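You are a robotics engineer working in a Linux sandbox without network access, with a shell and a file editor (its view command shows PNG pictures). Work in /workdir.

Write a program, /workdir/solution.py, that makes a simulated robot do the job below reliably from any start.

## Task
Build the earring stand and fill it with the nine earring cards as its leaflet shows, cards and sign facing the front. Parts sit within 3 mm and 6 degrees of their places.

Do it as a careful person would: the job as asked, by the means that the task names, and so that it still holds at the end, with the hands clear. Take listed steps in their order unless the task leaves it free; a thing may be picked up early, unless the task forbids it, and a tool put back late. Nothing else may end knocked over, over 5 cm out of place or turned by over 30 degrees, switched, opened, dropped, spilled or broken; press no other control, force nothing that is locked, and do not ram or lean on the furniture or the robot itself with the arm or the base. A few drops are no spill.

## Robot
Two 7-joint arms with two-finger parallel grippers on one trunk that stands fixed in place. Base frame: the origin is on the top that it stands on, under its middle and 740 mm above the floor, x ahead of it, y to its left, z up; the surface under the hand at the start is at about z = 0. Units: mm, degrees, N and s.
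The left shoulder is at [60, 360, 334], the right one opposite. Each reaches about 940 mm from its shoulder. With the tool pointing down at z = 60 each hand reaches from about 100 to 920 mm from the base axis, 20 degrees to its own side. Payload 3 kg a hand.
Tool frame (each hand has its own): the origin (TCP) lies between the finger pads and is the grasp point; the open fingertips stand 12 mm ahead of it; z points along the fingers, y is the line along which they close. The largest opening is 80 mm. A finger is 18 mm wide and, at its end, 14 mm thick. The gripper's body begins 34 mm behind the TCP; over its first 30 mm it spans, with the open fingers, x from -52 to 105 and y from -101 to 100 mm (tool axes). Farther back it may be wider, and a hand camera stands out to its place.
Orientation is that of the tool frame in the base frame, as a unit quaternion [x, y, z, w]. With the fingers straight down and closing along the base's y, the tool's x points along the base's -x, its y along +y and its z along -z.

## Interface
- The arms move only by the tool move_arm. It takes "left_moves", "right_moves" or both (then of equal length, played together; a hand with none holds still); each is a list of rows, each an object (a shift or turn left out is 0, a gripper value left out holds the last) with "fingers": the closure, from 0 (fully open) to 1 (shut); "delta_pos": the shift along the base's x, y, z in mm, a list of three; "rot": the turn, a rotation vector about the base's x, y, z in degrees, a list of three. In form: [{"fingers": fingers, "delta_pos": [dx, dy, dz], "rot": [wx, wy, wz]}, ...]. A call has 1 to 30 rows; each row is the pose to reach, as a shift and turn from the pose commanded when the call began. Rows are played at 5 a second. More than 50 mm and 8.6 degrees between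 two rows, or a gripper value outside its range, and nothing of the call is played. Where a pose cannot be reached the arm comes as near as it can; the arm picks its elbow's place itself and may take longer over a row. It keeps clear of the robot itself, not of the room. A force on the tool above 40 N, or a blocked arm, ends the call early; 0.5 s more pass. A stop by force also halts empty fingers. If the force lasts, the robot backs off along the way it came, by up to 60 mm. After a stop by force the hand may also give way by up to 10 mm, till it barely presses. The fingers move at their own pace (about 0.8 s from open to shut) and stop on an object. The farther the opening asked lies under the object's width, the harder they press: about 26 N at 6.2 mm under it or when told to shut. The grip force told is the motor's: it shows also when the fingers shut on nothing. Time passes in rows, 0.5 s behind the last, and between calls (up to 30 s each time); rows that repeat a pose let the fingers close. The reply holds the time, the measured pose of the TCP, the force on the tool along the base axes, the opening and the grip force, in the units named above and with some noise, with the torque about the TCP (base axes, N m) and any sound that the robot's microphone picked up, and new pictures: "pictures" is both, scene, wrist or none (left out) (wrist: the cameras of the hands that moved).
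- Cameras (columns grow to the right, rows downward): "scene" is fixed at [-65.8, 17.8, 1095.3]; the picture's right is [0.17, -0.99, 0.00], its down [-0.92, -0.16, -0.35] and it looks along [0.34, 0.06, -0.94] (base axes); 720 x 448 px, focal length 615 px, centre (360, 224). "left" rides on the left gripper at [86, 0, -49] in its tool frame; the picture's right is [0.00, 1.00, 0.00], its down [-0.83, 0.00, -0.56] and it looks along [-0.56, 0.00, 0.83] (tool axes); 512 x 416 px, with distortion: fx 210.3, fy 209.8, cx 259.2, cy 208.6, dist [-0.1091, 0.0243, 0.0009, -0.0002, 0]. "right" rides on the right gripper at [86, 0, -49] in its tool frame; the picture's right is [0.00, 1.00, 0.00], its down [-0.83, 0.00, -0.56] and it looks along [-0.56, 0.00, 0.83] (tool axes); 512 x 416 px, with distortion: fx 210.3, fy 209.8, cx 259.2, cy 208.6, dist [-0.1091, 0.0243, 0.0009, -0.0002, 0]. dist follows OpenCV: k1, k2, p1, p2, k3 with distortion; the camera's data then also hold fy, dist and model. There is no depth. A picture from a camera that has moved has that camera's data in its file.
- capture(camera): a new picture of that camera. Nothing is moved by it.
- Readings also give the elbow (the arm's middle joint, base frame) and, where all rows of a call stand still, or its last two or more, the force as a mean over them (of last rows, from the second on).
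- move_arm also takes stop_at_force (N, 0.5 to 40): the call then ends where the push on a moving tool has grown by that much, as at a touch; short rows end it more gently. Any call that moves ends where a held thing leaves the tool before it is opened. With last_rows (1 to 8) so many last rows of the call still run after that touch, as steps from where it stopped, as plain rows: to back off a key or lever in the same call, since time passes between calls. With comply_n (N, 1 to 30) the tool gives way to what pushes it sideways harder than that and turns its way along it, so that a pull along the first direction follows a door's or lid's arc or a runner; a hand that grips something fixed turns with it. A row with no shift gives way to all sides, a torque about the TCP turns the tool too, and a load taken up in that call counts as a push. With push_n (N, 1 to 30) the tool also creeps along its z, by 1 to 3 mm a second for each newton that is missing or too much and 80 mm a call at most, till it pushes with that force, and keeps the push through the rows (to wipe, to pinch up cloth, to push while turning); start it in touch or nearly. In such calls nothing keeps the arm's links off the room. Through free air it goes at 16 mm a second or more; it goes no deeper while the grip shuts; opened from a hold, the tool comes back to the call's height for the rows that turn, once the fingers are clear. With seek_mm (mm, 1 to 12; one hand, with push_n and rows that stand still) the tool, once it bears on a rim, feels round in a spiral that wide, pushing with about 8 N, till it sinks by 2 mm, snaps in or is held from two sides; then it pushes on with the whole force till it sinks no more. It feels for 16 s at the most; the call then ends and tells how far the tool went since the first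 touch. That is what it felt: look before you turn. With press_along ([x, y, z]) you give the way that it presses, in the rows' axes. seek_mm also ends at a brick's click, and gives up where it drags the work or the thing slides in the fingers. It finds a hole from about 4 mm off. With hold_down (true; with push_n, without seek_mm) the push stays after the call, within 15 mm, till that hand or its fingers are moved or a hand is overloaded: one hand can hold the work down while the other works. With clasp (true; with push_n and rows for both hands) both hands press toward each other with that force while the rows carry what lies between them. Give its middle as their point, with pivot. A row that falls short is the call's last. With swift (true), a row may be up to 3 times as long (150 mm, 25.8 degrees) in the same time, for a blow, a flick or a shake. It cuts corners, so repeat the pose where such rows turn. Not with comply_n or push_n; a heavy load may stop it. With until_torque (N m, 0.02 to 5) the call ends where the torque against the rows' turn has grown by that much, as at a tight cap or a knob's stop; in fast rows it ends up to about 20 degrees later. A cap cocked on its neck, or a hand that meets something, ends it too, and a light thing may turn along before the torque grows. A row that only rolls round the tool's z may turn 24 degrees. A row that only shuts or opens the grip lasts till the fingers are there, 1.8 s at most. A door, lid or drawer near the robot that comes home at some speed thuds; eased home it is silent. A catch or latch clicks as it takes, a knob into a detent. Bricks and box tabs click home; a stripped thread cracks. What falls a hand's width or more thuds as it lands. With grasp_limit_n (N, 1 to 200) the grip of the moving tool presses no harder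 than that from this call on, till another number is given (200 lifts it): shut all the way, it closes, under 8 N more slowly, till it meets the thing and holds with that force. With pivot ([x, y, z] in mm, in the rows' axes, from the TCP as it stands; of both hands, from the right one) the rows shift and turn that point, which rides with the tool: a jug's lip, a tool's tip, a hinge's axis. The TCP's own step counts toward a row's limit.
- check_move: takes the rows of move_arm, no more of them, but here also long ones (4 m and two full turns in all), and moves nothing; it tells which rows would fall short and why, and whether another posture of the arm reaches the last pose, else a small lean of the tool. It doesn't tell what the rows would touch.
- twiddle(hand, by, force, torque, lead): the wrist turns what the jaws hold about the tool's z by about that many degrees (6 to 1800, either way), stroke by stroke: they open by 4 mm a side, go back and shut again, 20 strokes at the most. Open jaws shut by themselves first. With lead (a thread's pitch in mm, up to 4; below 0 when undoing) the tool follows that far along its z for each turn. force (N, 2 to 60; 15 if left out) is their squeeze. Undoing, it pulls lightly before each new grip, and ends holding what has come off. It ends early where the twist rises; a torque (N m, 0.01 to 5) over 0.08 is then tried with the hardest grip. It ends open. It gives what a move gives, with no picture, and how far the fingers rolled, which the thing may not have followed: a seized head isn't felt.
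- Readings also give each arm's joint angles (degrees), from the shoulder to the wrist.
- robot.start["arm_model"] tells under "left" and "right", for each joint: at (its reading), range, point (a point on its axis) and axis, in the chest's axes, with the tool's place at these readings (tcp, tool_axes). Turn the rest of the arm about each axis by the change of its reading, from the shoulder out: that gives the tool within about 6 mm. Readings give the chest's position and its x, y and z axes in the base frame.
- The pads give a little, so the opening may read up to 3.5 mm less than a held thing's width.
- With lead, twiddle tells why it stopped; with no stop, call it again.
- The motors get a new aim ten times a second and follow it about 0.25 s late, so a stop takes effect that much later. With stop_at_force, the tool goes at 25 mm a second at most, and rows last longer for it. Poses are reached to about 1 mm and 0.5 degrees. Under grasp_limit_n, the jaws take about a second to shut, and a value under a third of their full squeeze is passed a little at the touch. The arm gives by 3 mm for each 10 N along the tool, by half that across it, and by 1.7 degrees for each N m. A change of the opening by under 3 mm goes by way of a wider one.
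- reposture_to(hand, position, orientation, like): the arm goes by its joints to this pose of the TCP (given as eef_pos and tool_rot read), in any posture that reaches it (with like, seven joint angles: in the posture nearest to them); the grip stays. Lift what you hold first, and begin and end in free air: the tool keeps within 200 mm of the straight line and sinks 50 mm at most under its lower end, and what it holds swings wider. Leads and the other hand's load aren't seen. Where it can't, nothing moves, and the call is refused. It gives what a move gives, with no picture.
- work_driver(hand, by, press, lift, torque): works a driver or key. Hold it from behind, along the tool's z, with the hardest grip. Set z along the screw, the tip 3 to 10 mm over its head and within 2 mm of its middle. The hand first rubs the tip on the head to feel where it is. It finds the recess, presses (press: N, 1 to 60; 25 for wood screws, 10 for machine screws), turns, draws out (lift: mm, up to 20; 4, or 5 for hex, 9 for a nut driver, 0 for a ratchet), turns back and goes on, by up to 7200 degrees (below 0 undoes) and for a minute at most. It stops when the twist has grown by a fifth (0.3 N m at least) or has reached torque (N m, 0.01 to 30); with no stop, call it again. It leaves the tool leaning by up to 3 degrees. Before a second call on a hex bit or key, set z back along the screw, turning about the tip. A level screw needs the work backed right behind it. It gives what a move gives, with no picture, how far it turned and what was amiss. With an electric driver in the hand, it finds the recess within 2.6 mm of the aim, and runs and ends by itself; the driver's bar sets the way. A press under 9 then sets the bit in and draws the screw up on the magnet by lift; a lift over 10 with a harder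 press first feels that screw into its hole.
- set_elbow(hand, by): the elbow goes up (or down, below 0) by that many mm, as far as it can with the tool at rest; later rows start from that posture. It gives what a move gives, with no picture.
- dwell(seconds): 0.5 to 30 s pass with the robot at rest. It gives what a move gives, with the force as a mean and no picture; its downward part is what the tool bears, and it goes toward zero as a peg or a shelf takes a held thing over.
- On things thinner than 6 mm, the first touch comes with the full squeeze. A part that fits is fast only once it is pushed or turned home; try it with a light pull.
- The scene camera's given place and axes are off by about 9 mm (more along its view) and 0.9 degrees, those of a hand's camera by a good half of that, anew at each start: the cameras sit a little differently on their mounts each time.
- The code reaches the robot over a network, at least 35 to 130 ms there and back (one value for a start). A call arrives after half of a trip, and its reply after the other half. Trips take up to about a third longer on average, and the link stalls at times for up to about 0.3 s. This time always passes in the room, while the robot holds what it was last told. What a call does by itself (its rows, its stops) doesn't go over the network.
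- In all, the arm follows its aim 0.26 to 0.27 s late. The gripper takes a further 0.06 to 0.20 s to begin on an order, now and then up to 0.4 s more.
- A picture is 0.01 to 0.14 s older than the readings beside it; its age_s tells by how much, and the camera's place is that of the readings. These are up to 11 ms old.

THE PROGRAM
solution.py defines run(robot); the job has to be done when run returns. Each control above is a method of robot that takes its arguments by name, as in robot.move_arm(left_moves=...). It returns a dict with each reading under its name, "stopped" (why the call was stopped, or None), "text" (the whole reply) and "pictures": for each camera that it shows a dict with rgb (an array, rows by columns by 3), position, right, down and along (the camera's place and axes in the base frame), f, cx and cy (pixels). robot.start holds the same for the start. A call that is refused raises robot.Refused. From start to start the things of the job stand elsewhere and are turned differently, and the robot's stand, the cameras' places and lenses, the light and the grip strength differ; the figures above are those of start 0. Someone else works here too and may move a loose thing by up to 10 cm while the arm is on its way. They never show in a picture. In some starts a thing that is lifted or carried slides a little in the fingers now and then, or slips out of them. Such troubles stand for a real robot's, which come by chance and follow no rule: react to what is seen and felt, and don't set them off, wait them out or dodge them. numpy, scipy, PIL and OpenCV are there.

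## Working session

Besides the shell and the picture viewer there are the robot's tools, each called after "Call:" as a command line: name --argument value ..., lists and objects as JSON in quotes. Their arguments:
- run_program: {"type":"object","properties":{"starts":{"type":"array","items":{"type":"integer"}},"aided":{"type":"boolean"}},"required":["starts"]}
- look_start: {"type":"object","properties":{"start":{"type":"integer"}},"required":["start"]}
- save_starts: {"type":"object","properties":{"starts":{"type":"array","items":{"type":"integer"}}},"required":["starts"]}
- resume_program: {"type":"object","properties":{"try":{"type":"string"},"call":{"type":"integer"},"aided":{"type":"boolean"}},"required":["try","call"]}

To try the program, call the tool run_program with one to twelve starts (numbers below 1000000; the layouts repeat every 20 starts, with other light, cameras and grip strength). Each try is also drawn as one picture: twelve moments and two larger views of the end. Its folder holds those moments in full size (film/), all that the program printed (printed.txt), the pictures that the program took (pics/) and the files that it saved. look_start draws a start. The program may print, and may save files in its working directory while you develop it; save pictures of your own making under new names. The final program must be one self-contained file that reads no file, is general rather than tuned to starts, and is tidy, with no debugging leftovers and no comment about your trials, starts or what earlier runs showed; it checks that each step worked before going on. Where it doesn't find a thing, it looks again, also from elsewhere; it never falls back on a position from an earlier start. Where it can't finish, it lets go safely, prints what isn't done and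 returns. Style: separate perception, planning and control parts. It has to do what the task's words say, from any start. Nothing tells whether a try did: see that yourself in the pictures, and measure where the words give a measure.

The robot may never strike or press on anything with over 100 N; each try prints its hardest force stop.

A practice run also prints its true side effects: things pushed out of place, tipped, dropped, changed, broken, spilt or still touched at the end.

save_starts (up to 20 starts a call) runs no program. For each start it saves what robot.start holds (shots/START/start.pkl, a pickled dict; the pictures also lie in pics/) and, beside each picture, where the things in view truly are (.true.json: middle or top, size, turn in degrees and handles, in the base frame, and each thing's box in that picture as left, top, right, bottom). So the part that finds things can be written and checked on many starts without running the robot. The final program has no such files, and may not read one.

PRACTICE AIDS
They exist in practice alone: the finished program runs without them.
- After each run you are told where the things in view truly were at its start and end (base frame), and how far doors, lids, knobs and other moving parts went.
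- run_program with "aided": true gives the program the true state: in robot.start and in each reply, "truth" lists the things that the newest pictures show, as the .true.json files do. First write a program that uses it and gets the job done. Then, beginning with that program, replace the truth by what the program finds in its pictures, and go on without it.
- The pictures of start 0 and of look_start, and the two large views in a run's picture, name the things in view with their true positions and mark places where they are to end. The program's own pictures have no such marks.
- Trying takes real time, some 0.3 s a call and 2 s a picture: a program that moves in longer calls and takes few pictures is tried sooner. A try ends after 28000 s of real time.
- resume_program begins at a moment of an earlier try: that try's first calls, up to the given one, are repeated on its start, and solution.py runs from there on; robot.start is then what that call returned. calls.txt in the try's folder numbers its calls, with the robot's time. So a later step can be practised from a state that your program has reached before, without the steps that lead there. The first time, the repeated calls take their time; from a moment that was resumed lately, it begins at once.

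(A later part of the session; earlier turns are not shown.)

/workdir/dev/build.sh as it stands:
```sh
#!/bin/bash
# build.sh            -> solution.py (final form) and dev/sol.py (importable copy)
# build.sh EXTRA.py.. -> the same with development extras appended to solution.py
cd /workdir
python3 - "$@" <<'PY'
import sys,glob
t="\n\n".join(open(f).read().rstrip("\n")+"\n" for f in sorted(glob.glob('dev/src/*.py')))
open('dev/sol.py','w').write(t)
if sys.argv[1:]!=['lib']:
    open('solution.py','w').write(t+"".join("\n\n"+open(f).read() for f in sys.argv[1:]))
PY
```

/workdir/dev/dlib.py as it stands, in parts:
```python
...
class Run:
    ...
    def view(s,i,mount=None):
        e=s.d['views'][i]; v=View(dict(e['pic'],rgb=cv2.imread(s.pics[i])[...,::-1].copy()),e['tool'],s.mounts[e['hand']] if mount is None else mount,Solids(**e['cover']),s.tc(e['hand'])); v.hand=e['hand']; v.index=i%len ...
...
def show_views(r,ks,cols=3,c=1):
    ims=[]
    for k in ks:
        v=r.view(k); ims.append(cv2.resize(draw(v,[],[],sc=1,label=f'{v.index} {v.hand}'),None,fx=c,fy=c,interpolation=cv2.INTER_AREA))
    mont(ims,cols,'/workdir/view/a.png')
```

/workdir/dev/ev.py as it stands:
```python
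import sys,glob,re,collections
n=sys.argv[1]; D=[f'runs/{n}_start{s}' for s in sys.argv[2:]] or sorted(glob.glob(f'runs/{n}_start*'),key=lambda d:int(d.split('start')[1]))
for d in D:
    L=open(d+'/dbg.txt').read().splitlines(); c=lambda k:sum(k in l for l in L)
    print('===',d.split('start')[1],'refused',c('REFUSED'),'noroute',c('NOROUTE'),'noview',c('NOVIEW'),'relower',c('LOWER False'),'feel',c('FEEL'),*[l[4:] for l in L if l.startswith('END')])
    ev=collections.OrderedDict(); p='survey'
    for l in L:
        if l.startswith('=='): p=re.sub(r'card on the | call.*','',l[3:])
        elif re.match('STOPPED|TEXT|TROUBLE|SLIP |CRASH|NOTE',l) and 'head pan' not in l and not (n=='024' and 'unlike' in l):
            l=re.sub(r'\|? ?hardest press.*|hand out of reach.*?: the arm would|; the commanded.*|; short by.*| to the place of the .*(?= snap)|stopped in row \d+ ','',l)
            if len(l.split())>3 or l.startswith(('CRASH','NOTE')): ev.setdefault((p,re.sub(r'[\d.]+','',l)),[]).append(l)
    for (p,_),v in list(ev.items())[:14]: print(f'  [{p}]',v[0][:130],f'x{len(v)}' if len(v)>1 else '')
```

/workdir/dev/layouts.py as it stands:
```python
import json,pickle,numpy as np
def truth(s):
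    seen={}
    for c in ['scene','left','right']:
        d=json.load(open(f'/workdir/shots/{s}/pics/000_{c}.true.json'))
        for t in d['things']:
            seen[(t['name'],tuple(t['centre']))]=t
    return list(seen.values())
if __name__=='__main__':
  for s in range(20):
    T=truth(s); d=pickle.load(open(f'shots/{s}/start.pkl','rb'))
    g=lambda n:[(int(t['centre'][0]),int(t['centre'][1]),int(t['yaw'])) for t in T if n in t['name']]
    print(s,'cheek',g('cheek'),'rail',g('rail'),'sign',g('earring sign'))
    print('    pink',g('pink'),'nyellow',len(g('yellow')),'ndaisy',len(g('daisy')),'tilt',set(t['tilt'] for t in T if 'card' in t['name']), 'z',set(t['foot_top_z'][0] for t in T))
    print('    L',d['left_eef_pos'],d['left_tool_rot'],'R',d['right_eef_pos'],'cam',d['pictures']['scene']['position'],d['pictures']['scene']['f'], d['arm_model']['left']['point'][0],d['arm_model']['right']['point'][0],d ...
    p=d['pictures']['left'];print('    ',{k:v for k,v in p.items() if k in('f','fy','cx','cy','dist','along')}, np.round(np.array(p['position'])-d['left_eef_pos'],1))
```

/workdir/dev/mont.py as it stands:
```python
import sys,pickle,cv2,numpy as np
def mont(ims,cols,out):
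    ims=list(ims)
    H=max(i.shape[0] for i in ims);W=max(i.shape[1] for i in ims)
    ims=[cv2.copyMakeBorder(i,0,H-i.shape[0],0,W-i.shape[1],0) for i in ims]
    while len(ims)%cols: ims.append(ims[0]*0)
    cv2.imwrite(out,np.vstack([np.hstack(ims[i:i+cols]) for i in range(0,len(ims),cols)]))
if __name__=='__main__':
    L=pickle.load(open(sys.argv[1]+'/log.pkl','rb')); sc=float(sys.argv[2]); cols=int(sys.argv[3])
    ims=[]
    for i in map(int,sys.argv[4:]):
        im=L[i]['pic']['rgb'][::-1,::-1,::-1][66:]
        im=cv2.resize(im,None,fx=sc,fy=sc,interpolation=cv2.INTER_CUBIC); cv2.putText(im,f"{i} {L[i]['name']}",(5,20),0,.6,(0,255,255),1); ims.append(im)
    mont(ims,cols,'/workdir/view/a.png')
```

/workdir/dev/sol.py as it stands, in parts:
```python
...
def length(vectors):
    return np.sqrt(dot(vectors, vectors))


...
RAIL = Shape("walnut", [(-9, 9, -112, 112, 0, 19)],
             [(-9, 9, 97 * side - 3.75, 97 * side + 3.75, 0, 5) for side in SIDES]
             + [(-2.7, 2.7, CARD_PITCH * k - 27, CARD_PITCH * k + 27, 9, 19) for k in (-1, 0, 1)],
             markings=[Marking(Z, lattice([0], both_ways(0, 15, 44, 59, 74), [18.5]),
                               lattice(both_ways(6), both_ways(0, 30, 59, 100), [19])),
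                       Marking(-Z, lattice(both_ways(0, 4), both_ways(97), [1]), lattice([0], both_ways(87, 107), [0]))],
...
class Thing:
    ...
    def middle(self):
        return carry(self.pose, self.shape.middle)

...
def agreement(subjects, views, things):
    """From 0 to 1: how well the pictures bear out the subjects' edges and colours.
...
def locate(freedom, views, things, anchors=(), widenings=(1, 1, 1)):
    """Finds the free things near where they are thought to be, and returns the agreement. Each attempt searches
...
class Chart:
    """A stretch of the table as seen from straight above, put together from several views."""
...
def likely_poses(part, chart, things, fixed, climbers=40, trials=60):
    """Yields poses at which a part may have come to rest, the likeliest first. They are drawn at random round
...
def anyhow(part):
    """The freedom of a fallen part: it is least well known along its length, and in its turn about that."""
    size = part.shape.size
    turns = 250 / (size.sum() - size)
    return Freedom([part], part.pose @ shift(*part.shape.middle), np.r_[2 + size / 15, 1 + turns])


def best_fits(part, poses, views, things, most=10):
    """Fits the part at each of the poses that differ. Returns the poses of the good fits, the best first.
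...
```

```bash
cd /workdir && grep -n -E "fit(5[5-9]|6[0-9]) |NOTE|TROUBLE" runs/027_start46/dbg.txt | cut -c1-170 | head -40; cat dev/src/21_fit.py
```

```text
77: fit55 cheek [23, 24] [-0. -0.2 -0.25 0.11 -0.29 -0.14] agree 0.93 doubt 0.43
81: fit56 cheek [25, 26] [0.56 -0.13 0.02 -0.02 -0.26 0.08] agree 0.94 doubt 0.66
86: fit57 rail [27] [-0.29 1.35 0. -0. -0. 0.05] agree 0.83 doubt 0.74
91:TROUBLE in fetch the rail slipped out of the fingers snap 8
92:NOTE find_fallen rail [268.74 -342.25 10.14] call 138 t 275 snap 9
93: fit58 rail [28, 29, 30, 31] [0. 0. 0. 0. 0. 0.] agree 0.52 doubt 1.08
94: fit59 rail [28, 29, 30, 31] [-0.27 -0.43 -12.57 -15.5 0.23 -0.73] agree 0.66 doubt 7.35
95: fit60 rail [28, 29, 30, 31] [-0.31 0.42 -3.73 -0.63 3.65 0.61] agree 0.57 doubt 0.97
96: fit61 rail [32, 33, 34, 28, 29, 30, 31] [0. 0. 0. 0. 0. 0.] agree 0.36 doubt 1.35
97: fit62 rail [35, 36, 37, 28, 29, 30, 31] [-0.44 0.06 -0.41 -0.47 0.25 0.05] agree 0.59 doubt 0.69
99:NOTE found rail [242.2 -349. 9.7] x [0.26 0.97 -0. ] z [0. 0. 1.] call 190 t 363 snap 10
100:NOTE not seated [-32.38 -378.59 -44.76 -0.02 0.03 75.12]
102: fit63 rail [38] [-0.47 1.01 0. -0. -0. -0.08] agree 0.61 doubt 0.97
107:TROUBLE in fetch the rail slipped out of the fingers snap 12
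108:NOTE find_fallen rail [242.01 -348.64 9.51] call 200 t 389 snap 13
109: fit64 rail [39, 40, 41, 42] [2.39 -7.76 -0.38 0.1 0.05 -4.92] agree 0.64 doubt 0.95
110: fit65 rail [39, 40, 41, 42] [-0.89 -3.2 -12.13 -15.27 0.47 -1.58] agree 0.75 doubt 8.37
111: fit66 rail [39, 40, 41, 42] [-2.3 -0.04 0.2 3.03 -0.15 -0.22] agree 0.62 doubt 1.13
112: fit67 rail [43, 44, 45, 39, 40, 41, 42] [0. 0. 0. 0. 0. 0.] agree 0.39 doubt 1.29
113: fit68 rail [46, 47, 48, 39, 40, 41, 42] [0.04 -0.06 0.2 -0.17 0. -0.02] agree 0.64 doubt 0.67
115:NOTE found rail [244.4 -356.5 9.3] x [0.34 0.94 -0. ] z [0. 0. 1.] call 252 t 479 snap 14
116:NOTE not seated [-30.18 -386.01 -45.17 -0.04 0.1 70.04]
118: fit69 rail [49] [-0.17 0.71 -0. -0. -0. -0.05] agree 0.64 doubt 0.92
124:TROUBLE in deliver the rail slipped out of the fingers snap 17
125:NOTE find_fallen rail [298.94 -323.82 36.43] call 263 t 509 snap 18
131:NOTE found rail [248.3 -347.2 9.5] x [-0.4 -0.92 0. ] z [0. 0. 1.] call 301 t 581 snap 19
132:NOTE not seated [-26.31 -376.78 -44.96 -0.08 0.08 66.24]
148:NOTE examine left call 325 t 637 snap 23
158:NOTE unlike 348 [101. -62. -28. 90. 68. 118. -32.] [61. -42. -36. 89. 106. 149. -34.]
294:NOTE unlike 585 [-84. 81. 128. 99. 123. 87. -207.] [-99. 58. 116. 102. 148. 104. -193.]
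295:NOTE unlike 586 [-83. 81. 128. 99. 123. 87. -207.] [-99. 58. 116. 102. 148. 104. -193.]
296:NOTE unlike 587 [-83. 81. 128. 99. 122. 86. -207.] [-99. 59. 116. 102. 147. 103. -194.]
297:NOTE unlike 588 [-83. 81. 128. 99. 122. 86. -207.] [-98. 60. 117. 101. 146. 103. -194.]
298:NOTE unlike 591 [-83. 81. 128. 99. 122. 86. -207.] [-98. 61. 117. 101. 145. 102. -195.]
299:NOTE unlike 592 [-83. 81. 128. 99. 123. 87. -207.] [-98. 61. 117. 101. 145. 102. -195.]
300:NOTE unlike 593 [-83. 81. 128. 99. 122. 86. -207.] [-97. 62. 118. 101. 144. 102. -195.]
301:NOTE unlike 594 [-83. 82. 128. 99. 122. 86. -207.] [-97. 62. 118. 101. 143. 101. -196.]
302:TROUBLE in fetch the left arm finds no way aside snap 48
304:NOTE unlike 596 [-101. 40. 105. 99. 78. 96. -182.] [-105. 30. 101. 98. 86. 105. -183.]
345:NOTE unlike 662 [72. -73. -19. 164. 91. -20. 42.] [63. -70. -16. 161. 104. -12. 32.]
class Outline:
    """The points of a thing's edges that a view shows. On a rim the thing ends; `out` points away from it."""

    def __init__(self, thing, view, things):
        edges, eye = thing.shape.edges, carry(inverse(thing.pose), view.pose[:3, 3])
        rays = unit(eye - edges.point)
        facing = dot(edges.normals, rays[:, None])
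        breadths = np.abs(facing) * edges.widths
        rim = (facing.max(1) > 0) & (facing.min(1) <= 0)
        crease = ((facing.min(1) > 0) & (dot(edges.normals[:, 0], edges.normals[:, 1]) < 0.5)
                  & (breadths.min(1) * view.picture["f"] > 3 * length(eye - edges.point)))
        keep = np.flatnonzero(rim | crease)
        keep = keep[~thing.shape.core.hide(eye, edges.point[keep] + 0.05 * edges.normals[keep].sum(1))]
        cover = solids_of(other for other in things if other is not thing).grown(1.5)
        keep = keep[view.shows(carry(thing.pose, edges.point[keep]), cover)]
        out = unit(np.cross(edges.along[keep], rays[keep]))
        out *= np.where(dot(out, edges.normals[keep].sum(1)) < 0, -1, 1)[:, None]
        self.thing, self.view = thing, view
        self.rim, self.breadth = rim[keep], breadths[keep].sum(1)
        self.local = edges.point[keep], edges.along[keep], out
        self.update()

    def update(self):
        """Follows a small change of the thing's or the view's pose."""
        point, along, out = self.local
        rotation = self.thing.pose[:3, :3]
        self.point, self.out = carry(self.thing.pose, point), out @ rotation.T
        self.pixel, ahead, outside = self.view.pixels(self.point + 0.1 * np.array([0 * out, along @ rotation.T, self.out]))
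        self.tangent = unit(ahead - self.pixel)
        across = outside - self.pixel
        across -= self.tangent * dot(across, self.tangent)[:, None]
        self.normal, self.scale = unit(across), np.maximum(length(across) / 0.1, 0.05)

    def measure(self, reach):
        """Looks up to `reach` pixels to both sides for the picture's edge: its place and how much it counts."""
        steps = np.arange(-reach - 1.5, reach + 1.6, 0.5)
        lines = self.pixel[:, None] + self.normal[:, None] * steps[:, None]
        strips = lines[:, None] + np.array([-1.0, 0, 1])[:, None, None] * self.tangent[:, None, None]
        profile = self.view.colours(strips, cv2.INTER_CUBIC).mean(1)
        slope = length((profile[:, 3:] - profile[:, :-3]) @ TO_TONE.T * (1.7, 1.5, 1.5))
        steps = steps[2:-3] + 0.25
        before, here, after = slope[:, :-2], slope[:, 1:-1], slope[:, 2:]
        peaks = np.sqrt(here) * (here >= before) * (here > after) * np.exp(-0.5 * (steps / reach) ** 2)
        own = likeness(self.view.tones_of(profile[self.rim]), self.thing.shape.material)
        peaks[self.rim] *= 1 + 0.7 * (own[:, :-5] - own[:, 5:])
        best = np.arange(len(peaks)), peaks.argmax(1)
        bend = np.maximum(2 * here[best] - before[best] - after[best], 1e-3)
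        offset = steps[best[1]] + np.clip(0.25 * (after[best] - before[best]) / bend, -0.25, 0.25)
        self.found = self.pixel + self.normal * offset[:, None]
        self.worth = (peaks[best] > 0) * np.clip((here[best] - 4) / 12, 0, 1)

    def misses(self):
        return dot(self.found - self.pixel, self.normal)

    def slopes(self, frame):
        """How many pixels each point goes outward for a mm or a degree of motion in the frame."""
        push = self.out * self.scale[:, None]
        return np.c_[push @ frame[:3, :3], np.radians(np.cross(self.point - frame[:3, 3], push) @ frame[:3, :3])]


class Freedom:
    """Things that may shift and turn together, in the axes of a frame and by about the given spread.
    `loose` tells in which of these six ways they may also have gone much farther."""

    def __init__(self, things, frame, spread, loose=1):
        self.things, self.frame, self.spread, self.loose = things, frame, np.maximum(spread, 1e-3), np.array(loose)
        self.origins = [inverse(frame) @ thing.pose for thing in things]
        self.six = np.zeros(6)
        self.covariance = np.diag(self.spread ** 2)

    def set(self, six):
        self.six = six
        for thing, origin in zip(self.things, self.origins):
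            thing.pose = self.frame @ motion(six) @ origin

    def doubt(self):
        """The standard deviation of the worst known corner."""
        arms = np.concatenate([carry(origin, t.shape.corners) for t, origin in zip(self.things, self.origins)])
        slopes = [np.c_[np.eye(3), np.radians(np.cross(np.eye(3), arm).T)] for arm in arms]
        return np.sqrt(max(np.trace(slope @ self.covariance @ slope.T) for slope in slopes))


def search(freedom, views, things, random, trials=450):
    """Moves the free things to where their rims part their own colour from another one, trying many poses."""
    best = freedom.six[None]
    for narrowing, pixels in ((1.2, 12.0), (0.5, 8.0), (0.25, 5.0), (0.12, 3.5), (0.06, 2.5)):
        noise = random.normal(0, freedom.spread, (trials, 6))
        single = np.eye(6)[random.choice(6, trials // 3, p=freedom.spread / freedom.spread.sum())]
        noise *= np.r_[np.zeros((len(best), 6)), 1.2 * single, np.full((trials, 6), narrowing)][:trials]
        sixes = np.resize(best, (trials, 6)) + noise
        turns = freedom.frame[:3, :3] @ Rotation.from_rotvec(sixes[:, 3:], degrees=True).as_matrix()
        shifts = carry(freedom.frame, sixes[:, :3])
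        to_frame = inverse(freedom.frame @ motion(freedom.six))
        outlines = [Outline(thing, view, things) for thing in freedom.things for view in views]
        stride = sum(line.rim.sum() for line in outlines) // 160 + 1
        scores = [np.zeros((trials, 1))]
        for line in outlines:
            rim = np.flatnonzero(line.rim)[::stride]
            far = random.uniform(1.2, pixels, len(rim)) / line.scale[rim]
            offsets = np.array([-np.minimum(far, line.breadth[rim] / 2), far])
            probes = carry(to_frame, line.point[rim] + offsets[..., None] * line.out[rim]).reshape(-1, 3)
            tones = line.view.tones((probes @ turns.transpose(0, 2, 1) + shifts[:, None]).astype(np.float32))
            inside, outside = np.split(tones, 2, axis=1)
            own = likeness(inside, line.thing.shape.material)
            scores.append((0.15 + 0.85 * own) * (0.25 + 0.75 * contrast(inside, outside)))
        score = np.concatenate(scores, axis=1).mean(1) - 0.002 * np.sum((sixes / freedom.spread) ** 2, axis=1)
        best = sixes[np.argsort(-score)[:6]]
        freedom.set(best[0])


VIEW_SPREAD = np.array([0.4, 0.4, 0.4, 0.08, 0.08, 0.08])
MOUNT_SPREAD = np.array([6.0, 6.0, 6.0, 0.5, 0.5, 0.5])


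def refine(freedoms, views, things, anchors=(), reaches=(3.0, 2.0, 1.5), mounts=()):
    """Fits the free things, the views' slack and the given mounts to the edges in the pictures.
    The anchors stay where they are and so tie the views down."""
    owners = {thing: k for k, freedom in enumerate(freedoms) for thing in freedom.things}
    spreads = np.concatenate([f.spread for f in freedoms] + [VIEW_SPREAD] * len(views) + [MOUNT_SPREAD] * len(mounts))
    for reach in reaches:
        outlines = [Outline(thing, view, things) for thing in (*owners, *anchors) for view in views]
        outlines = [line for line in outlines if len(line.point)]
        for line in outlines:
            line.measure(reach)
        for tolerance in (reach / 2, reach / 3, reach / 4):
            state = np.concatenate([f.six for f in freedoms] + [six_of(view.slack) for view in views]
                                   + [six_of(inverse(GIVEN_MOUNT) @ mount) for mount in mounts])
            matrix, vector = np.diag(spreads ** -2), -state / spreads ** 2
            for line in outlines:
                line.update()
                camera = -line.slopes(line.view.pose)
                blocks = {len(freedoms) + views.index(line.view): camera}
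                blocks.update({len(freedoms) + len(views) + k: camera
                               for k, mount in enumerate(mounts) if mount is line.view.mount})
                if line.thing in owners:
                    freedom = freedoms[owners[line.thing]]
                    blocks[owners[line.thing]] = line.slopes(freedom.frame @ shift(*freedom.six[:3]))
                columns = (6 * np.array(list(blocks))[:, None] + np.arange(6)).ravel()
                slopes, misses = np.hstack(list(blocks.values())), line.misses()
                weighted = slopes.T * line.worth / (1 + (misses / tolerance) ** 2)
                matrix[np.ix_(columns, columns)] += weighted @ slopes
                vector[columns] += weighted @ misses
            covariance = np.linalg.inv(matrix)
            steps = iter((covariance @ vector).reshape(-1, 6))
            for k, freedom in enumerate(freedoms):
                freedom.set(freedom.six + next(steps))
                freedom.covariance = covariance[6 * k:6 * k + 6, 6 * k:6 * k + 6]
            for view in views:
                view.slack = view.slack @ motion(next(steps))
            for mount in mounts:
                mount[:] = mount @ motion(next(steps))


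def agreement(subjects, views, things):
    """From 0 to 1: how well the pictures bear out the subjects' edges and colours.
    A few points prove little, and neither does the colour of what shows only as a thin strip."""
    edges, colours, weights = [np.zeros(5 * max(len(views) - 1, 1))], [0.5], [1.0]
    for thing, view in itertools.product(subjects, views):
        shape, line = thing.shape, Outline(thing, view, things)
        line.measure(2.0)
        inside = line.point - line.out * np.minimum(2.5 / line.scale, line.breadth / 2)[:, None]
        own = np.minimum(0.4 + 2 * likeness(view.tones(inside), shape.material), 1)
        edges.append((own * np.minimum(2 * line.worth, 1) * np.clip(2 - np.abs(line.misses()), 0, 1))[line.rim])
        cover = Solids.join([solids_of(other for other in things if other is not thing), shape.trim.at(thing.pose)])
        inner = carry(thing.pose, shape.inner)
        pixels = view.pixels(inner[view.shows(inner, cover)])
        if len(pixels) > 3:
            colours.append(likeness(view.tones_of(view.colours(pixels)), shape.material).mean())
            weights.append(len(pixels) * min(np.linalg.eigvalsh(np.cov(pixels.T))[0] / 20 + 0.05, 1))
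    return min(np.concatenate(edges).mean(), 1.3 * np.average(colours, weights=weights))


def marking_evidence(thing, pose, views, things):
    """Above 0 if the pictures show the thing's markings where that pose has them, below 0 if they show none there."""
    cover, evidence = solids_of(other for other in things if other is not thing), 0.0
    for marking, view in itertools.product(thing.shape.markings, views):
        points, plain = carry(pose, marking.points), carry(pose, marking.plain)
        ray = view.pose[:3, 3] - points.mean(0)
        weight = (dot(unit(ray), pose[:3, :3] @ marking.normal) - 0.2) * 200 / length(ray) / len(points)
        marked, plain = (view.tones(group[view.shows(group, cover)]) for group in (points, plain))
        if weight > 0 and len(plain):
            own = np.average(plain, axis=0, weights=likeness(plain, thing.shape.material) + 1e-3)
            evidence += weight * np.sum(contrast(marked, own) - 0.45)
    return evidence


def settle_flip(thing, views, things, margin=0.0, upright=False):
    """Flips the thing if its markings speak for that by more than the margin. Returns how clear the case is."""
    poses = [thing.pose] + [thing.pose @ flip for flip in thing.shape.flips if flip[2, 2] > 0.5 or not upright]
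    evidence = [marking_evidence(thing, pose, views, things) + margin * (pose is thing.pose) for pose in poses]
    thing.pose = poses[np.argmax(evidence)]
    return np.diff(sorted([-np.inf, *evidence]))[-1]


FOUND = 0.55


def locate(freedom, views, things, anchors=(), widenings=(1, 1, 1)):
    """Finds the free things near where they are thought to be, and returns the agreement. Each attempt searches
    in the spread times a widening, or not at all if that is 0. Things that aren't found stay where they were."""
    spread, slacks, results = freedom.spread, [view.slack for view in views], []
    for attempt, widening in enumerate(widenings):
        freedom.spread = spread * np.maximum(widening * freedom.loose, 1)
        if widening:
            search(freedom, views, things, np.random.default_rng(attempt))
        refine([freedom], views, things, anchors)
        agreed = agreement(freedom.things, views, things)
        results.append((agreed - 0.03 * np.log2(1 + widening), agreed, freedom.six, freedom.covariance,
                        [view.slack for view in views]))
        freedom.set(np.zeros(6))
        for view, slack in zip(views, slacks):
            view.slack = slack
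        if agreed > 0.82:
            break
    _, agreed, six, freedom.covariance, slacks = max(results, key=lambda result: result[0])
    freedom.spread = spread
    if agreed > FOUND:
        freedom.set(six)
        for view, slack in zip(views, slacks):
            view.slack = slack
    return agreed
```

```bash
cd /workdir && cat > dev/t18.py <<'E'
from dlib import *
r=Run('27_46')
for snap,vs,near in ((9,(28,29,30,31),(35,36,37)),(13,(39,40,41,42),(46,47,48))):
    sc,_,_=r.snap(snap); V=[r.view(i) for i in vs]
    part=min((t for t in sc.things if t.shape is RAIL),key=lambda t:length(t.middle-(255,-345,10)))
    others=[t for t in sc.things if t is not part]; t=time.time()
    chart=Chart(V,part.middle[:2]-288,part.middle[:2]+288)
    F=best_fits(part,itertools.chain([part.pose],likely_poses(part,chart,others,sc.fixtures)),V,sc.things)
    print('t',time.time()-t)
    for p in F:
        part.pose=p; m=part.middle; a=agreement([part],V,sc.things)
        b=locate(anyhow(part),[r.view(i) for i in near]+V,sc.things,widenings=(0,1))
        print(m,p[:3,0],'%.2f'%a,'->',part.middle,'%.2f'%b)
    print([(t['name'],t['centre'],t['yaw']) for k,T in r.d['truth'] if k==vs[0] for t in T if 'rail' in t['name']])
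E
dev/py dev/t18.py
```

```text
t 0.18506550788879395
[ 185.6  -333.83    9.8 ] [ 0.26  0.97 -0.01] 0.93 -> [ 185.41 -333.91    9.67] 0.93
[('slotted rail', [338.0, -410.0, 10.0], 179.0), ('slotted rail', [494.0, -202.0, 10.0], 103.0), ('slotted rail', [186.0, -333.0, 10.0], -15.0)]
t 0.17891597747802734
[ 189.64 -336.54    9.41] [0.34 0.94 0.  ] 0.92 -> [ 189.6  -336.51    9.58] 0.92
[('slotted rail', [338.0, -410.0, 10.0], 179.0), ('slotted rail', [494.0, -202.0, 10.0], 103.0), ('slotted rail', [190.0, -336.0, 10.0], -20.0)]
```

```bash
cd /workdir && dev/build.sh dev/x_debug.py dev/x_job.py && python3 -m py_compile solution.py && wc -l solution.py && rm -rf dev/src_029 && cp -r dev/src dev/src_029
```

```text
2317 solution.py
```

Call:
run_program --starts '[52,53]' --aided true

```text
start 52: the program ran to its end; ended at 2143 s after 1372 calls; force stops 0; side effects: none; picture: runs/029_start52/film.png
truly, at the start (base frame, mm): stepped cheek middle [218.0, 262.0, 66.0], turned -86.0 degrees; sign post middle [317.0, 268.0, 112.0], turned -86.0 degrees; stepped cheek middle [220.0, 218.0, 66.0], turned -86.0 degrees; sign post middle [320.0, 224.0, 112.0], turned -86.0 degrees; slotted rail middle [349.0, 148.0, 10.0], turned -9.0 degrees; slotted rail middle [304.0, -17.0, 10.0], turned -3.0 degrees; slotted rail middle [309.0, 68.0, 10.0], turned 7.0 degrees; earring sign middle [463.0, 634.0, 18.0], turned -92.0 degrees; pink drop earring card middle [205.0, 677.0, 38.0], turned -91.0 degrees; daisy earring card middle [206.0, 736.0, 38.0], turned -91.0 degrees; pink drop earring card middle [250.0, 677.0, 38.0], turned -91.0 degrees; daisy earring card middle [251.0, 736.0, 38.0], turned -91.0 degrees; yellow hoop earring card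 middle [205.0, 618.0, 38.0], turned -91.0 degrees; daisy earring card middle [296.0, 735.0, 38.0], turned -91.0 degrees; yellow hoop earring card middle [250.0, 618.0, 38.0], turned -91.0 degrees; pink drop earring card middle [295.0, 676.0, 38.0], turned -91.0 degrees
truly, at the end (base frame, mm): stepped cheek middle [321.0, 333.0, 66.0], turned -90.0 degrees; sign post middle [317.0, 268.0, 112.0], turned -86.0 degrees; stepped cheek middle [322.0, 527.0, 66.0], turned -90.0 degrees; sign post middle [320.0, 224.0, 112.0], turned -86.0 degrees; slotted rail middle [321.0, 430.0, 89.0], turned -90.0 degrees; slotted rail middle [369.0, 430.0, 123.0], turned 90.0 degrees; slotted rail middle [274.0, 430.0, 55.0], turned -90.0 degrees; earring sign middle [463.0, 634.0, 18.0], turned -92.0 degrees; pink drop earring card middle [270.0, 371.0, 87.0], turned -90.0 degrees; daisy earring card middle [317.0, 488.0, 121.0], turned -90.0 degrees; pink drop earring card middle [200.0, 479.0, 3.0], turned -174.0 degrees; daisy earring card middle [317.0, 371.0, 121.0], turned -90.0 degrees; yellow hoop earring card middle [317.0, 430.0, 121.0], turned -90.0 degrees; daisy earring card middle [292.0, 736.0, 38.0], turned -88.0 degrees; yellow hoop earring card middle [364.0, 372.0, 155.0], turned -90.0 degrees; pink drop earring card middle [364.0, 430.0, 155.0], turned -90.0 degrees
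left card on the bottom rail: the drop card slipped out of the fingers
left card on the bottom rail: the drop card is not to be found
left card on the bottom rail: the drop card is not to be found
left card on the bottom rail: the drop card is not to be found
left card on the bottom rail: the drop card is not to be found
left card on the bottom rail: the drop card is not to be found
left card on the bottom rail: the drop card is not to be found
left card on the bottom rail: the drop card is not to be found
left card on the bottom rail: the drop card is not to be found
left card on the bottom rail: the drop card is not to be found
left card on the bottom rail: the drop card is not to be found
Stopping: the left card on the bottom rail could not be set in
Not done: left card on the bottom rail, middle card on the bottom rail, left post, right post, sign

start 53: the program ran to its end; ended at 1440 s after 892 calls; force stops 0; side effects: none; picture: runs/029_start53/film.png
truly, at the start (base frame, mm): stepped cheek middle [233.0, -232.0, 66.0], turned -96.0 degrees; sign post middle [332.0, -241.0, 112.0], turned -96.0 degrees; stepped cheek middle [228.0, -275.0, 66.0], turned -96.0 degrees; sign post middle [328.0, -285.0, 112.0], turned -96.0 degrees; slotted rail middle [492.0, -191.0, 10.0], turned 100.0 degrees; slotted rail middle [363.0, -352.0, 10.0], turned -11.0 degrees; slotted rail middle [360.0, -484.0, 10.0], turned 15.0 degrees; earring sign middle [460.0, 203.0, 18.0], turned -90.0 degrees; pink drop earring card middle [217.0, 163.0, 38.0], turned -70.0 degrees; daisy earring card middle [197.0, 218.0, 38.0], turned -70.0 degrees; pink drop earring card middle [260.0, 178.0, 38.0], turned -70.0 degrees; daisy earring card middle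 [239.0, 234.0, 38.0], turned -70.0 degrees; yellow hoop earring card middle [238.0, 107.0, 38.0], turned -70.0 degrees; daisy earring card middle [282.0, 249.0, 38.0], turned -70.0 degrees; yellow hoop earring card middle [280.0, 123.0, 38.0], turned -70.0 degrees; pink drop earring card middle [302.0, 194.0, 38.0], turned -70.0 degrees
truly, at the end (base frame, mm): stepped cheek middle [322.0, -167.0, 66.0], turned -90.0 degrees; sign post middle [400.0, -130.0, 112.0], turned -90.0 degrees; stepped cheek middle [322.0, 27.0, 66.0], turned -90.0 degrees; sign post middle [400.0, -10.0, 112.0], turned -120.0 degrees; slotted rail middle [274.0, -70.0, 55.0], turned 90.0 degrees; slotted rail middle [368.0, -70.0, 123.0], turned 90.0 degrees; slotted rail middle [321.0, -70.0, 89.0], turned 90.0 degrees; earring sign middle [401.0, -69.0, 216.0], turned -90.0 degrees; pink drop earring card middle [270.0, -11.0, 87.0], turned -90.0 degrees; daisy earring card middle [317.0, -10.0, 121.0], turned -90.0 degrees; pink drop earring card middle [364.0, -69.0, 155.0], turned -90.0 degrees; daisy earring card middle [317.0, -128.0, 121.0], turned -90.0 degrees; yellow hoop earring card middle [364.0, -10.0, 155.0], turned -90.0 degrees; daisy earring card middle [270.0, -70.0, 87.0], turned -90.0 degrees; yellow hoop earring card middle [317.0, -69.0, 121.0], turned -90.0 degrees; pink drop earring card middle [270.0, -129.0, 87.0], turned -90.0 degrees
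The stand is built and filled.
```

```bash
cd /workdir && dev/py dev/ev.py 029 | cut -c1-170; n=$(grep -n "slipped" runs/029_start52/dbg.txt | head -1 | cut -d: -f1); sed -n "$((n-8)),$((n+45))p" runs/029_start52/dbg.txt | cut -c1-170
```

```text
=== 52 refused 0 noroute 1 noview 3 relower 1 feel 3 cpu 269 s, 211 views, 1372 calls, t 2143
  [right cheek] NOTE unlike 233 [46. 2. -25. 127. 58. 61. 83.] [23. 2. -2. 127. 57. 60. 83.] 
  [left bottom rail] STOPPED 933 move_arm (left hand): the held thing left the tool 
  [left bottom rail] TROUBLE in fetch the drop card slipped out of the fingers snap 51 
  [left bottom rail] NOTE find_fallen drop card [255. 676.3 33.03] call 933 t 1471 snap 52 x11
  [left bottom rail] TROUBLE in find_fallen the drop card is not to be found snap 53 x10
  [left bottom rail] NOTE found drop card [251.3 647.6 31.7] x [0.99 -0. 0.13] z [-0.13 -0.19 0.97] call 1284 t 2001 snap 73 
  [left bottom rail] NOTE not seated [-18.59 164.75 -54.36 10.94 -7.73 0.66] 
  [left bottom rail] TEXT 1312 move_arm heard: thud 
  [left bottom rail] NOTE find_fallen drop card [272.28 488.78 86.9 ] call 1317 t 2053 snap 77 
  [left bottom rail] NOTE flipped drop card [204, 205, 206, 207] [0. 0. 2.09 -0.03] 
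  [left bottom rail] NOTE found drop card [200. 478.7 1.6] x [-0. 0. -1.] z [0.1 -1. -0.01] call 1368 t 2132 snap 78 
  [left bottom rail] NOTE not seated [-77.67 22.68 -52.28 65.33 72.11 -65.09] 
  [left bottom rail] TROUBLE in fill the left card on the bottom rail could not be set in snap 79 
=== 53 refused 0 noroute 1 noview 0 relower 0 feel 0 cpu 137 s, 113 views, 892 calls, t 1440
  [survey] NOTE unlike 69 [82. 1. -25. 158. -66. 22. -15.] [55. 1. 2. 158. -68. 23. -14.] 
  [middle rail] NOTE unlike 237 [-60. 66. 122. 100. -68. 72. 39.] [-68. 53. 117. 101. -53. 62. 34.] 
  [top rail] NOTE unlike 259 [-82. 88. 81. 138. 16. 80. 62.] [-81. 80. 81. 138. 21. 82. 57.] x2
 holds [0.31 -0.52 -0.13 0.71 -6. 0.67]
== left card on the bottom rail call 918 t 1444 snap 49
 FETCH drop card [254.91 676.6 5. ] left grasp [0. 13. 67.] [0. -0.71 -0.71] w1.5 r0 cost 0.4 [-61. 25. -5. 129. 19. 71. 9.] call 918 t 1444 snap 50
 fit135 card block [107] [-0.02 -0.04 0. -0. -0. 0.3 ] agree 0.94 doubt 0.77
 glide 930 l togo [0.15 0.74 -0.4 ] off [-0.15 -0.74 0.4 ] [-0.12 0.01 -0.38] F [-0.1, 0.1, -0.1] w 21.4
 glide 931 l togo [0.65 -0.45 0.2 ] off [-0.65 0.45 -0.2 ] [-0.12 0.01 -0.38] F [0.1, 1.3, 0.8] w 21.4
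 grip 1.5 F [0.0, -0.8, 0.3] [-0.01, -0.01, 0.01]
STOPPED 933 move_arm stopped in row 13 (left hand): the held thing left the tool; the commanded pose is now the measured one
TROUBLE in fetch the drop card slipped out of the fingers snap 51
NOTE find_fallen drop card [255. 676.3 33.03] call 933 t 1471 snap 52
 fit136 drop card [108, 109, 110, 111] [-5.49 -29.65 -1.66 9.87 -4.52 -0.74] agree 0.70 doubt 1.38
 fit137 drop card [108, 109, 110, 111] [0. 0. 0. 0. 0. 0.] agree 0.26 doubt 2.00
 fit138 drop card [108, 109, 110, 111] [0. 0. 0. 0. 0. 0.] agree 0.46 doubt 3.42
 fit139 drop card [108, 109, 110, 111, 112, 113, 114, 115] [-2.76 -29.03 -1.15 9.56 -8.69 2.98] agree 0.67 doubt 1.15
 fit140 drop card [108, 109, 110, 111, 112, 113, 114, 115] [0. 0. 0. 0. 0. 0.] agree 0.21 doubt 1.55
 fit141 drop card [108, 109, 110, 111, 112, 113, 114, 115] [0. 0. 0. 0. 0. 0.] agree 0.47 doubt 2.09
TROUBLE in find_fallen the drop card is not to be found snap 53
NOTE find_fallen drop card [255. 676.3 33.03] call 964 t 1511 snap 54
 fit142 drop card [116, 117, 118, 119] [-2.8 -29.37 -1.14 11.24 -9.19 0.57] agree 0.72 doubt 1.17
 fit143 drop card [116, 117, 118, 119] [0. 0. 0. 0. 0. 0.] agree 0.24 doubt 2.24
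 fit144 drop card [116, 117, 118, 119] [0. 0. 0. 0. 0. 0.] agree 0.43 doubt 2.68
 fit145 drop card [116, 117, 118, 119, 120, 121, 122, 123] [-6.08 -29.62 -0.67 8.6 -3.09 -4.29] agree 0.64 doubt 1.23
 fit146 drop card [116, 117, 118, 119, 120, 121, 122, 123] [0. 0. 0. 0. 0. 0.] agree 0.19 doubt 1.57
 fit147 drop card [116, 117, 118, 119, 120, 121, 122, 123] [0. 0. 0. 0. 0. 0.] agree 0.33 doubt 3.19
TROUBLE in find_fallen the drop card is not to be found snap 55
NOTE find_fallen drop card [255. 676.3 33.03] call 995 t 1558 snap 56
 fit148 drop card [124, 125, 126, 127] [-3.44 -28.84 -1.57 10.87 -7.85 2. ] agree 0.73 doubt 1.33
 fit149 drop card [124, 125, 126, 127] [0. 0. 0. 0. 0. 0.] agree 0.22 doubt 2.49
 fit150 drop card [124, 125, 126, 127] [0. 0. 0. 0. 0. 0.] agree 0.51 doubt 3.71
 fit151 drop card [124, 125, 126, 127, 128, 129, 130, 131] [-2.86 -28.94 -1.37 9.68 -8.38 3.18] agree 0.68 doubt 1.12
 fit152 drop card [124, 125, 126, 127, 128, 129, 130, 131] [0. 0. 0. 0. 0. 0.] agree 0.17 doubt 1.77
 fit153 drop card [124, 125, 126, 127, 128, 129, 130, 131] [0. 0. 0. 0. 0. 0.] agree 0.32 doubt 4.18
TROUBLE in find_fallen the drop card is not to be found snap 57
NOTE find_fallen drop card [255. 676.3 33.03] call 1026 t 1604 snap 58
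 fit154 drop card [132, 133, 134, 135] [-2.98 -28.86 -1.1 9.51 -9.08 2.43] agree 0.73 doubt 1.30
 fit155 drop card [132, 133, 134, 135] [0. 0. 0. 0. 0. 0.] agree 0.30 doubt 2.35
 fit156 drop card [132, 133, 134, 135] [0. 0. 0. 0. 0. 0.] agree 0.49 doubt 4.65
 fit157 drop card [132, 133, 134, 135, 136, 137, 138, 139] [-5.66 -29.75 -0.99 9.2 -3.96 -1.66] agree 0.65 doubt 1.12
 fit158 drop card [132, 133, 134, 135, 136, 137, 138, 139] [0. 0. 0. 0. 0. 0.] agree 0.19 doubt 1.68
 fit159 drop card [132, 133, 134, 135, 136, 137, 138, 139] [0. 0. 0. 0. 0. 0.] agree 0.13 doubt 9.24
TROUBLE in find_fallen the drop card is not to be found snap 59
NOTE find_fallen drop card [255. 676.3 33.03] call 1057 t 1652 snap 60
 fit160 drop card [140, 141, 142, 143] [-3.04 -28.96 -1.32 9.61 -8.66 2.55] agree 0.74 doubt 1.30
 fit161 drop card [140, 141, 142, 143] [0. 0. 0. 0. 0. 0.] agree 0.27 doubt 2.25
 fit162 drop card [140, 141, 142, 143] [0. 0. 0. 0. 0. 0.] agree 0.42 doubt 3.70
 fit163 drop card [140, 141, 142, 143, 144, 145, 146, 147] [-3.33 -29.1 -1.47 9.47 -7.69 2.4 ] agree 0.69 doubt 1.14
 fit164 drop card [140, 141, 142, 143, 144, 145, 146, 147] [0. 0. 0. 0. 0. 0.] agree 0.18 doubt 1.67
 fit165 drop card [140, 141, 142, 143, 144, 145, 146, 147] [0. 0. 0. 0. 0. 0.] agree 0.41 doubt 4.38
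TROUBLE in find_fallen the drop card is not to be found snap 61
NOTE find_fallen drop card [255. 676.3 33.03] call 1088 t 1702 snap 62
 fit166 drop card [148, 149, 150, 151] [-2.78 -29.46 -0.81 9.22 -9.29 0.49] agree 0.73 doubt 1.40
 fit167 drop card [148, 149, 150, 151] [0. 0. 0. 0. 0. 0.] agree 0.23 doubt 2.10
 fit168 drop card [148, 149, 150, 151] [0. 0. 0. 0. 0. 0.] agree 0.44 doubt 3.20
 fit169 drop card [148, 149, 150, 151, 152, 153, 154, 155] [-2.83 -29.4 -1.01 10.36 -8.47 0.08] agree 0.67 doubt 1.08
```

```bash
cd /workdir && n=$(grep -n "NOTE found" runs/029_start52/dbg.txt | head -1 | cut -d: -f1); sed -n "$((n-4)),$((n+30))p" runs/029_start52/dbg.txt | cut -c1-170; dev/py - <<'E'
from dlib import *
r=Run('29_52')
for k,T in r.d['truth']:
    if k in (108,200,201,202): print(k,[(t['centre'],t['yaw'],t['tilt']) for t in T if 'drop' in t['name'] or 'daisy' in t['name']])
show_views(r,[108,109,110,111,200,201,202,203],4,.8)
E
```

```text
 fit200 drop card [188, 189, 190, 191, 192, 193, 194, 195] [0. 0. 0. 0. 0. 0.] agree 0.18 doubt 1.59
 fit201 drop card [188, 189, 190, 191, 192, 193, 194, 195] [0. 0. 0. 0. 0. 0.] agree 0.44 doubt 4.52
 fit202 drop card [196, 197, 198, 192, 193, 194, 195] [-0.1 0.69 -1.27 1.73 0.12 2.8 ] agree 0.68 doubt 0.99
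 flips drop card [192, 193, 194, 195] [0.17 0.06 -0.18 0.18]
NOTE found drop card [251.3 647.6 31.7] x [0.99 -0. 0.13] z [-0.13 -0.19 0.97] call 1284 t 2001 snap 73
NOTE not seated [-18.59 164.75 -54.36 10.94 -7.73 0.66]
 FETCH drop card [255.63 653.87 -0.36] left grasp [0. 24. 65.] [0. -0.87 -0.5 ] w1.5 r0 cost 0.5 [-68. 24. -0. 132. 22. 71. 1.] call 1284 t 2001 snap 74
 fit203 drop card [199] [-0.23 -0.69 -0. -0. -0. 2.82] agree 0.82 doubt 1.28
 glide 1294 l togo [-0.53 0.58 0.14] off [0.53 -0.58 -0.14] [-0.16 -0.09 -0.14] F [0.2, 0.2, -0.4] w 22.1
 glide 1295 l togo [-0.74 0.04 -0.51] off [0.74 -0.04 0.51] [-0.16 -0.09 -0.14] F [-0.2, -0.2, 0.2] w 22.1
 grip 1.3 F [-0.5, 0.5, -0.3] [0.04, 0.0, -0.05]
 DELIVER left cost 0.7 [-55. 10. -3. 151. 32. 77. 3.] call 1297 t 2024 snap 75
 NOVIEW right snap 76
 fit204 base [200, 201] [0.19 0.09 -0. -0. -0. -0.06] agree 0.86 doubt 0.51
 fit205 rail [200, 201] [0.07 -0.45 -0.12 0.12 -0.04 -0.08] agree 0.76 doubt 1.18
 fit206 drop card [200, 201] [0.13 -0.05 0.04 0.21 0.08 -0.01] agree 0.73 doubt 1.21
 flips drop card [200, 201] [0. 0. 0. 0.]
 glide 1306 l togo [-0.3 -0.6 0.36] off [0.3 0.6 -0.36] [0.24 -0.16 -0.14] F [-0.3, -0.3, -0.4] w 1.3
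 glide 1307 l togo [-0.49 0.69 -0.39] off [0.49 -0.69 0.39] [0.24 -0.16 -0.14] F [0.3, -0.8, 0.1] w 1.3
 glide 1308 l togo [-0.59 0.59 0.11] off [0.59 -0.59 -0.11] [0.24 -0.16 -0.14] F [0.1, -0.3, -0.2] w 1.3
 glide 1309 l togo [-0.44 0.39 -0.52] off [0.44 -0.39 0.52] [-0.14 0.1 0.16] F [0.1, 1.4, -0.6] w 1.3
 glide 1310 l togo [-0.23 0.19 -0.57] off [0.23 -0.19 0.57] [-0.14 0.1 0.16] F [0.3, -0.4, -0.2] w 1.3
 LOWER True h -0.9
TEXT 1312 move_arm heard: thud
 fit207 drop card [202, 203] [0. 0. 0. 0. 0. 0.] agree 0.36 doubt 3.46
NOTE find_fallen drop card [272.28 488.78 86.9 ] call 1317 t 2053 snap 77
 fit208 drop card [204, 205, 206, 207] [0. 0. 0. 0. 0. 0.] agree 0.26 doubt 1.59
 fit209 drop card [204, 205, 206, 207] [-2.7 -0.18 1.17 -1.28 -2. 8.89] agree 0.91 doubt 1.34
 fit210 drop card [208, 209, 210, 204, 205, 206, 207] [-0.04 0.22 -0.31 -0.06 0.57 1.8 ] agree 0.92 doubt 0.61
NOTE flipped drop card [204, 205, 206, 207] [0. 0. 2.09 -0.03]
NOTE found drop card [200. 478.7 1.6] x [-0. 0. -1.] z [0.1 -1. -0.01] call 1368 t 2132 snap 78
NOTE not seated [-77.67 22.68 -52.28 65.33 72.11 -65.09]
TROUBLE in fill the left card on the bottom rail could not be set in snap 79
END cpu 269 s, 211 views, 1372 calls, t 2143
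108 [([270.0, 371.0, 87.0], -90.0, 6), ([317.0, 488.0, 121.0], -90.0, 6), ([248.0, 638.0, 39.0], 52.0, 101), ([317.0, 371.0, 121.0], -90.0, 6), ([295.0, 735.0, 38.0], -90.0, 6), ([364.0, 430.0, 155.0], -90.0, 6)]
200 [([270.0, 371.0, 87.0], -90.0, 6), ([317.0, 488.0, 121.0], -90.0, 6), ([264.0, 481.0, 125.0], 1.0, 90), ([317.0, 371.0, 121.0], -90.0, 6), ([292.0, 736.0, 38.0], -88.0, 6), ([364.0, 430.0, 155.0], -90.0, 6)]
201 [([270.0, 371.0, 87.0], -90.0, 6), ([317.0, 488.0, 121.0], -90.0, 6), ([264.0, 481.0, 125.0], 1.0, 90), ([317.0, 371.0, 121.0], -90.0, 6), ([292.0, 736.0, 38.0], -88.0, 6), ([364.0, 430.0, 155.0], -90.0, 6)]
202 [([270.0, 371.0, 87.0], -90.0, 6), ([317.0, 488.0, 121.0], -90.0, 6), ([200.0, 479.0, 3.0], -174.0, 90), ([317.0, 371.0, 121.0], -90.0, 6), ([292.0, 736.0, 38.0], -88.0, 6), ([364.0, 430.0, 155.0], -90.0, 6)]
```

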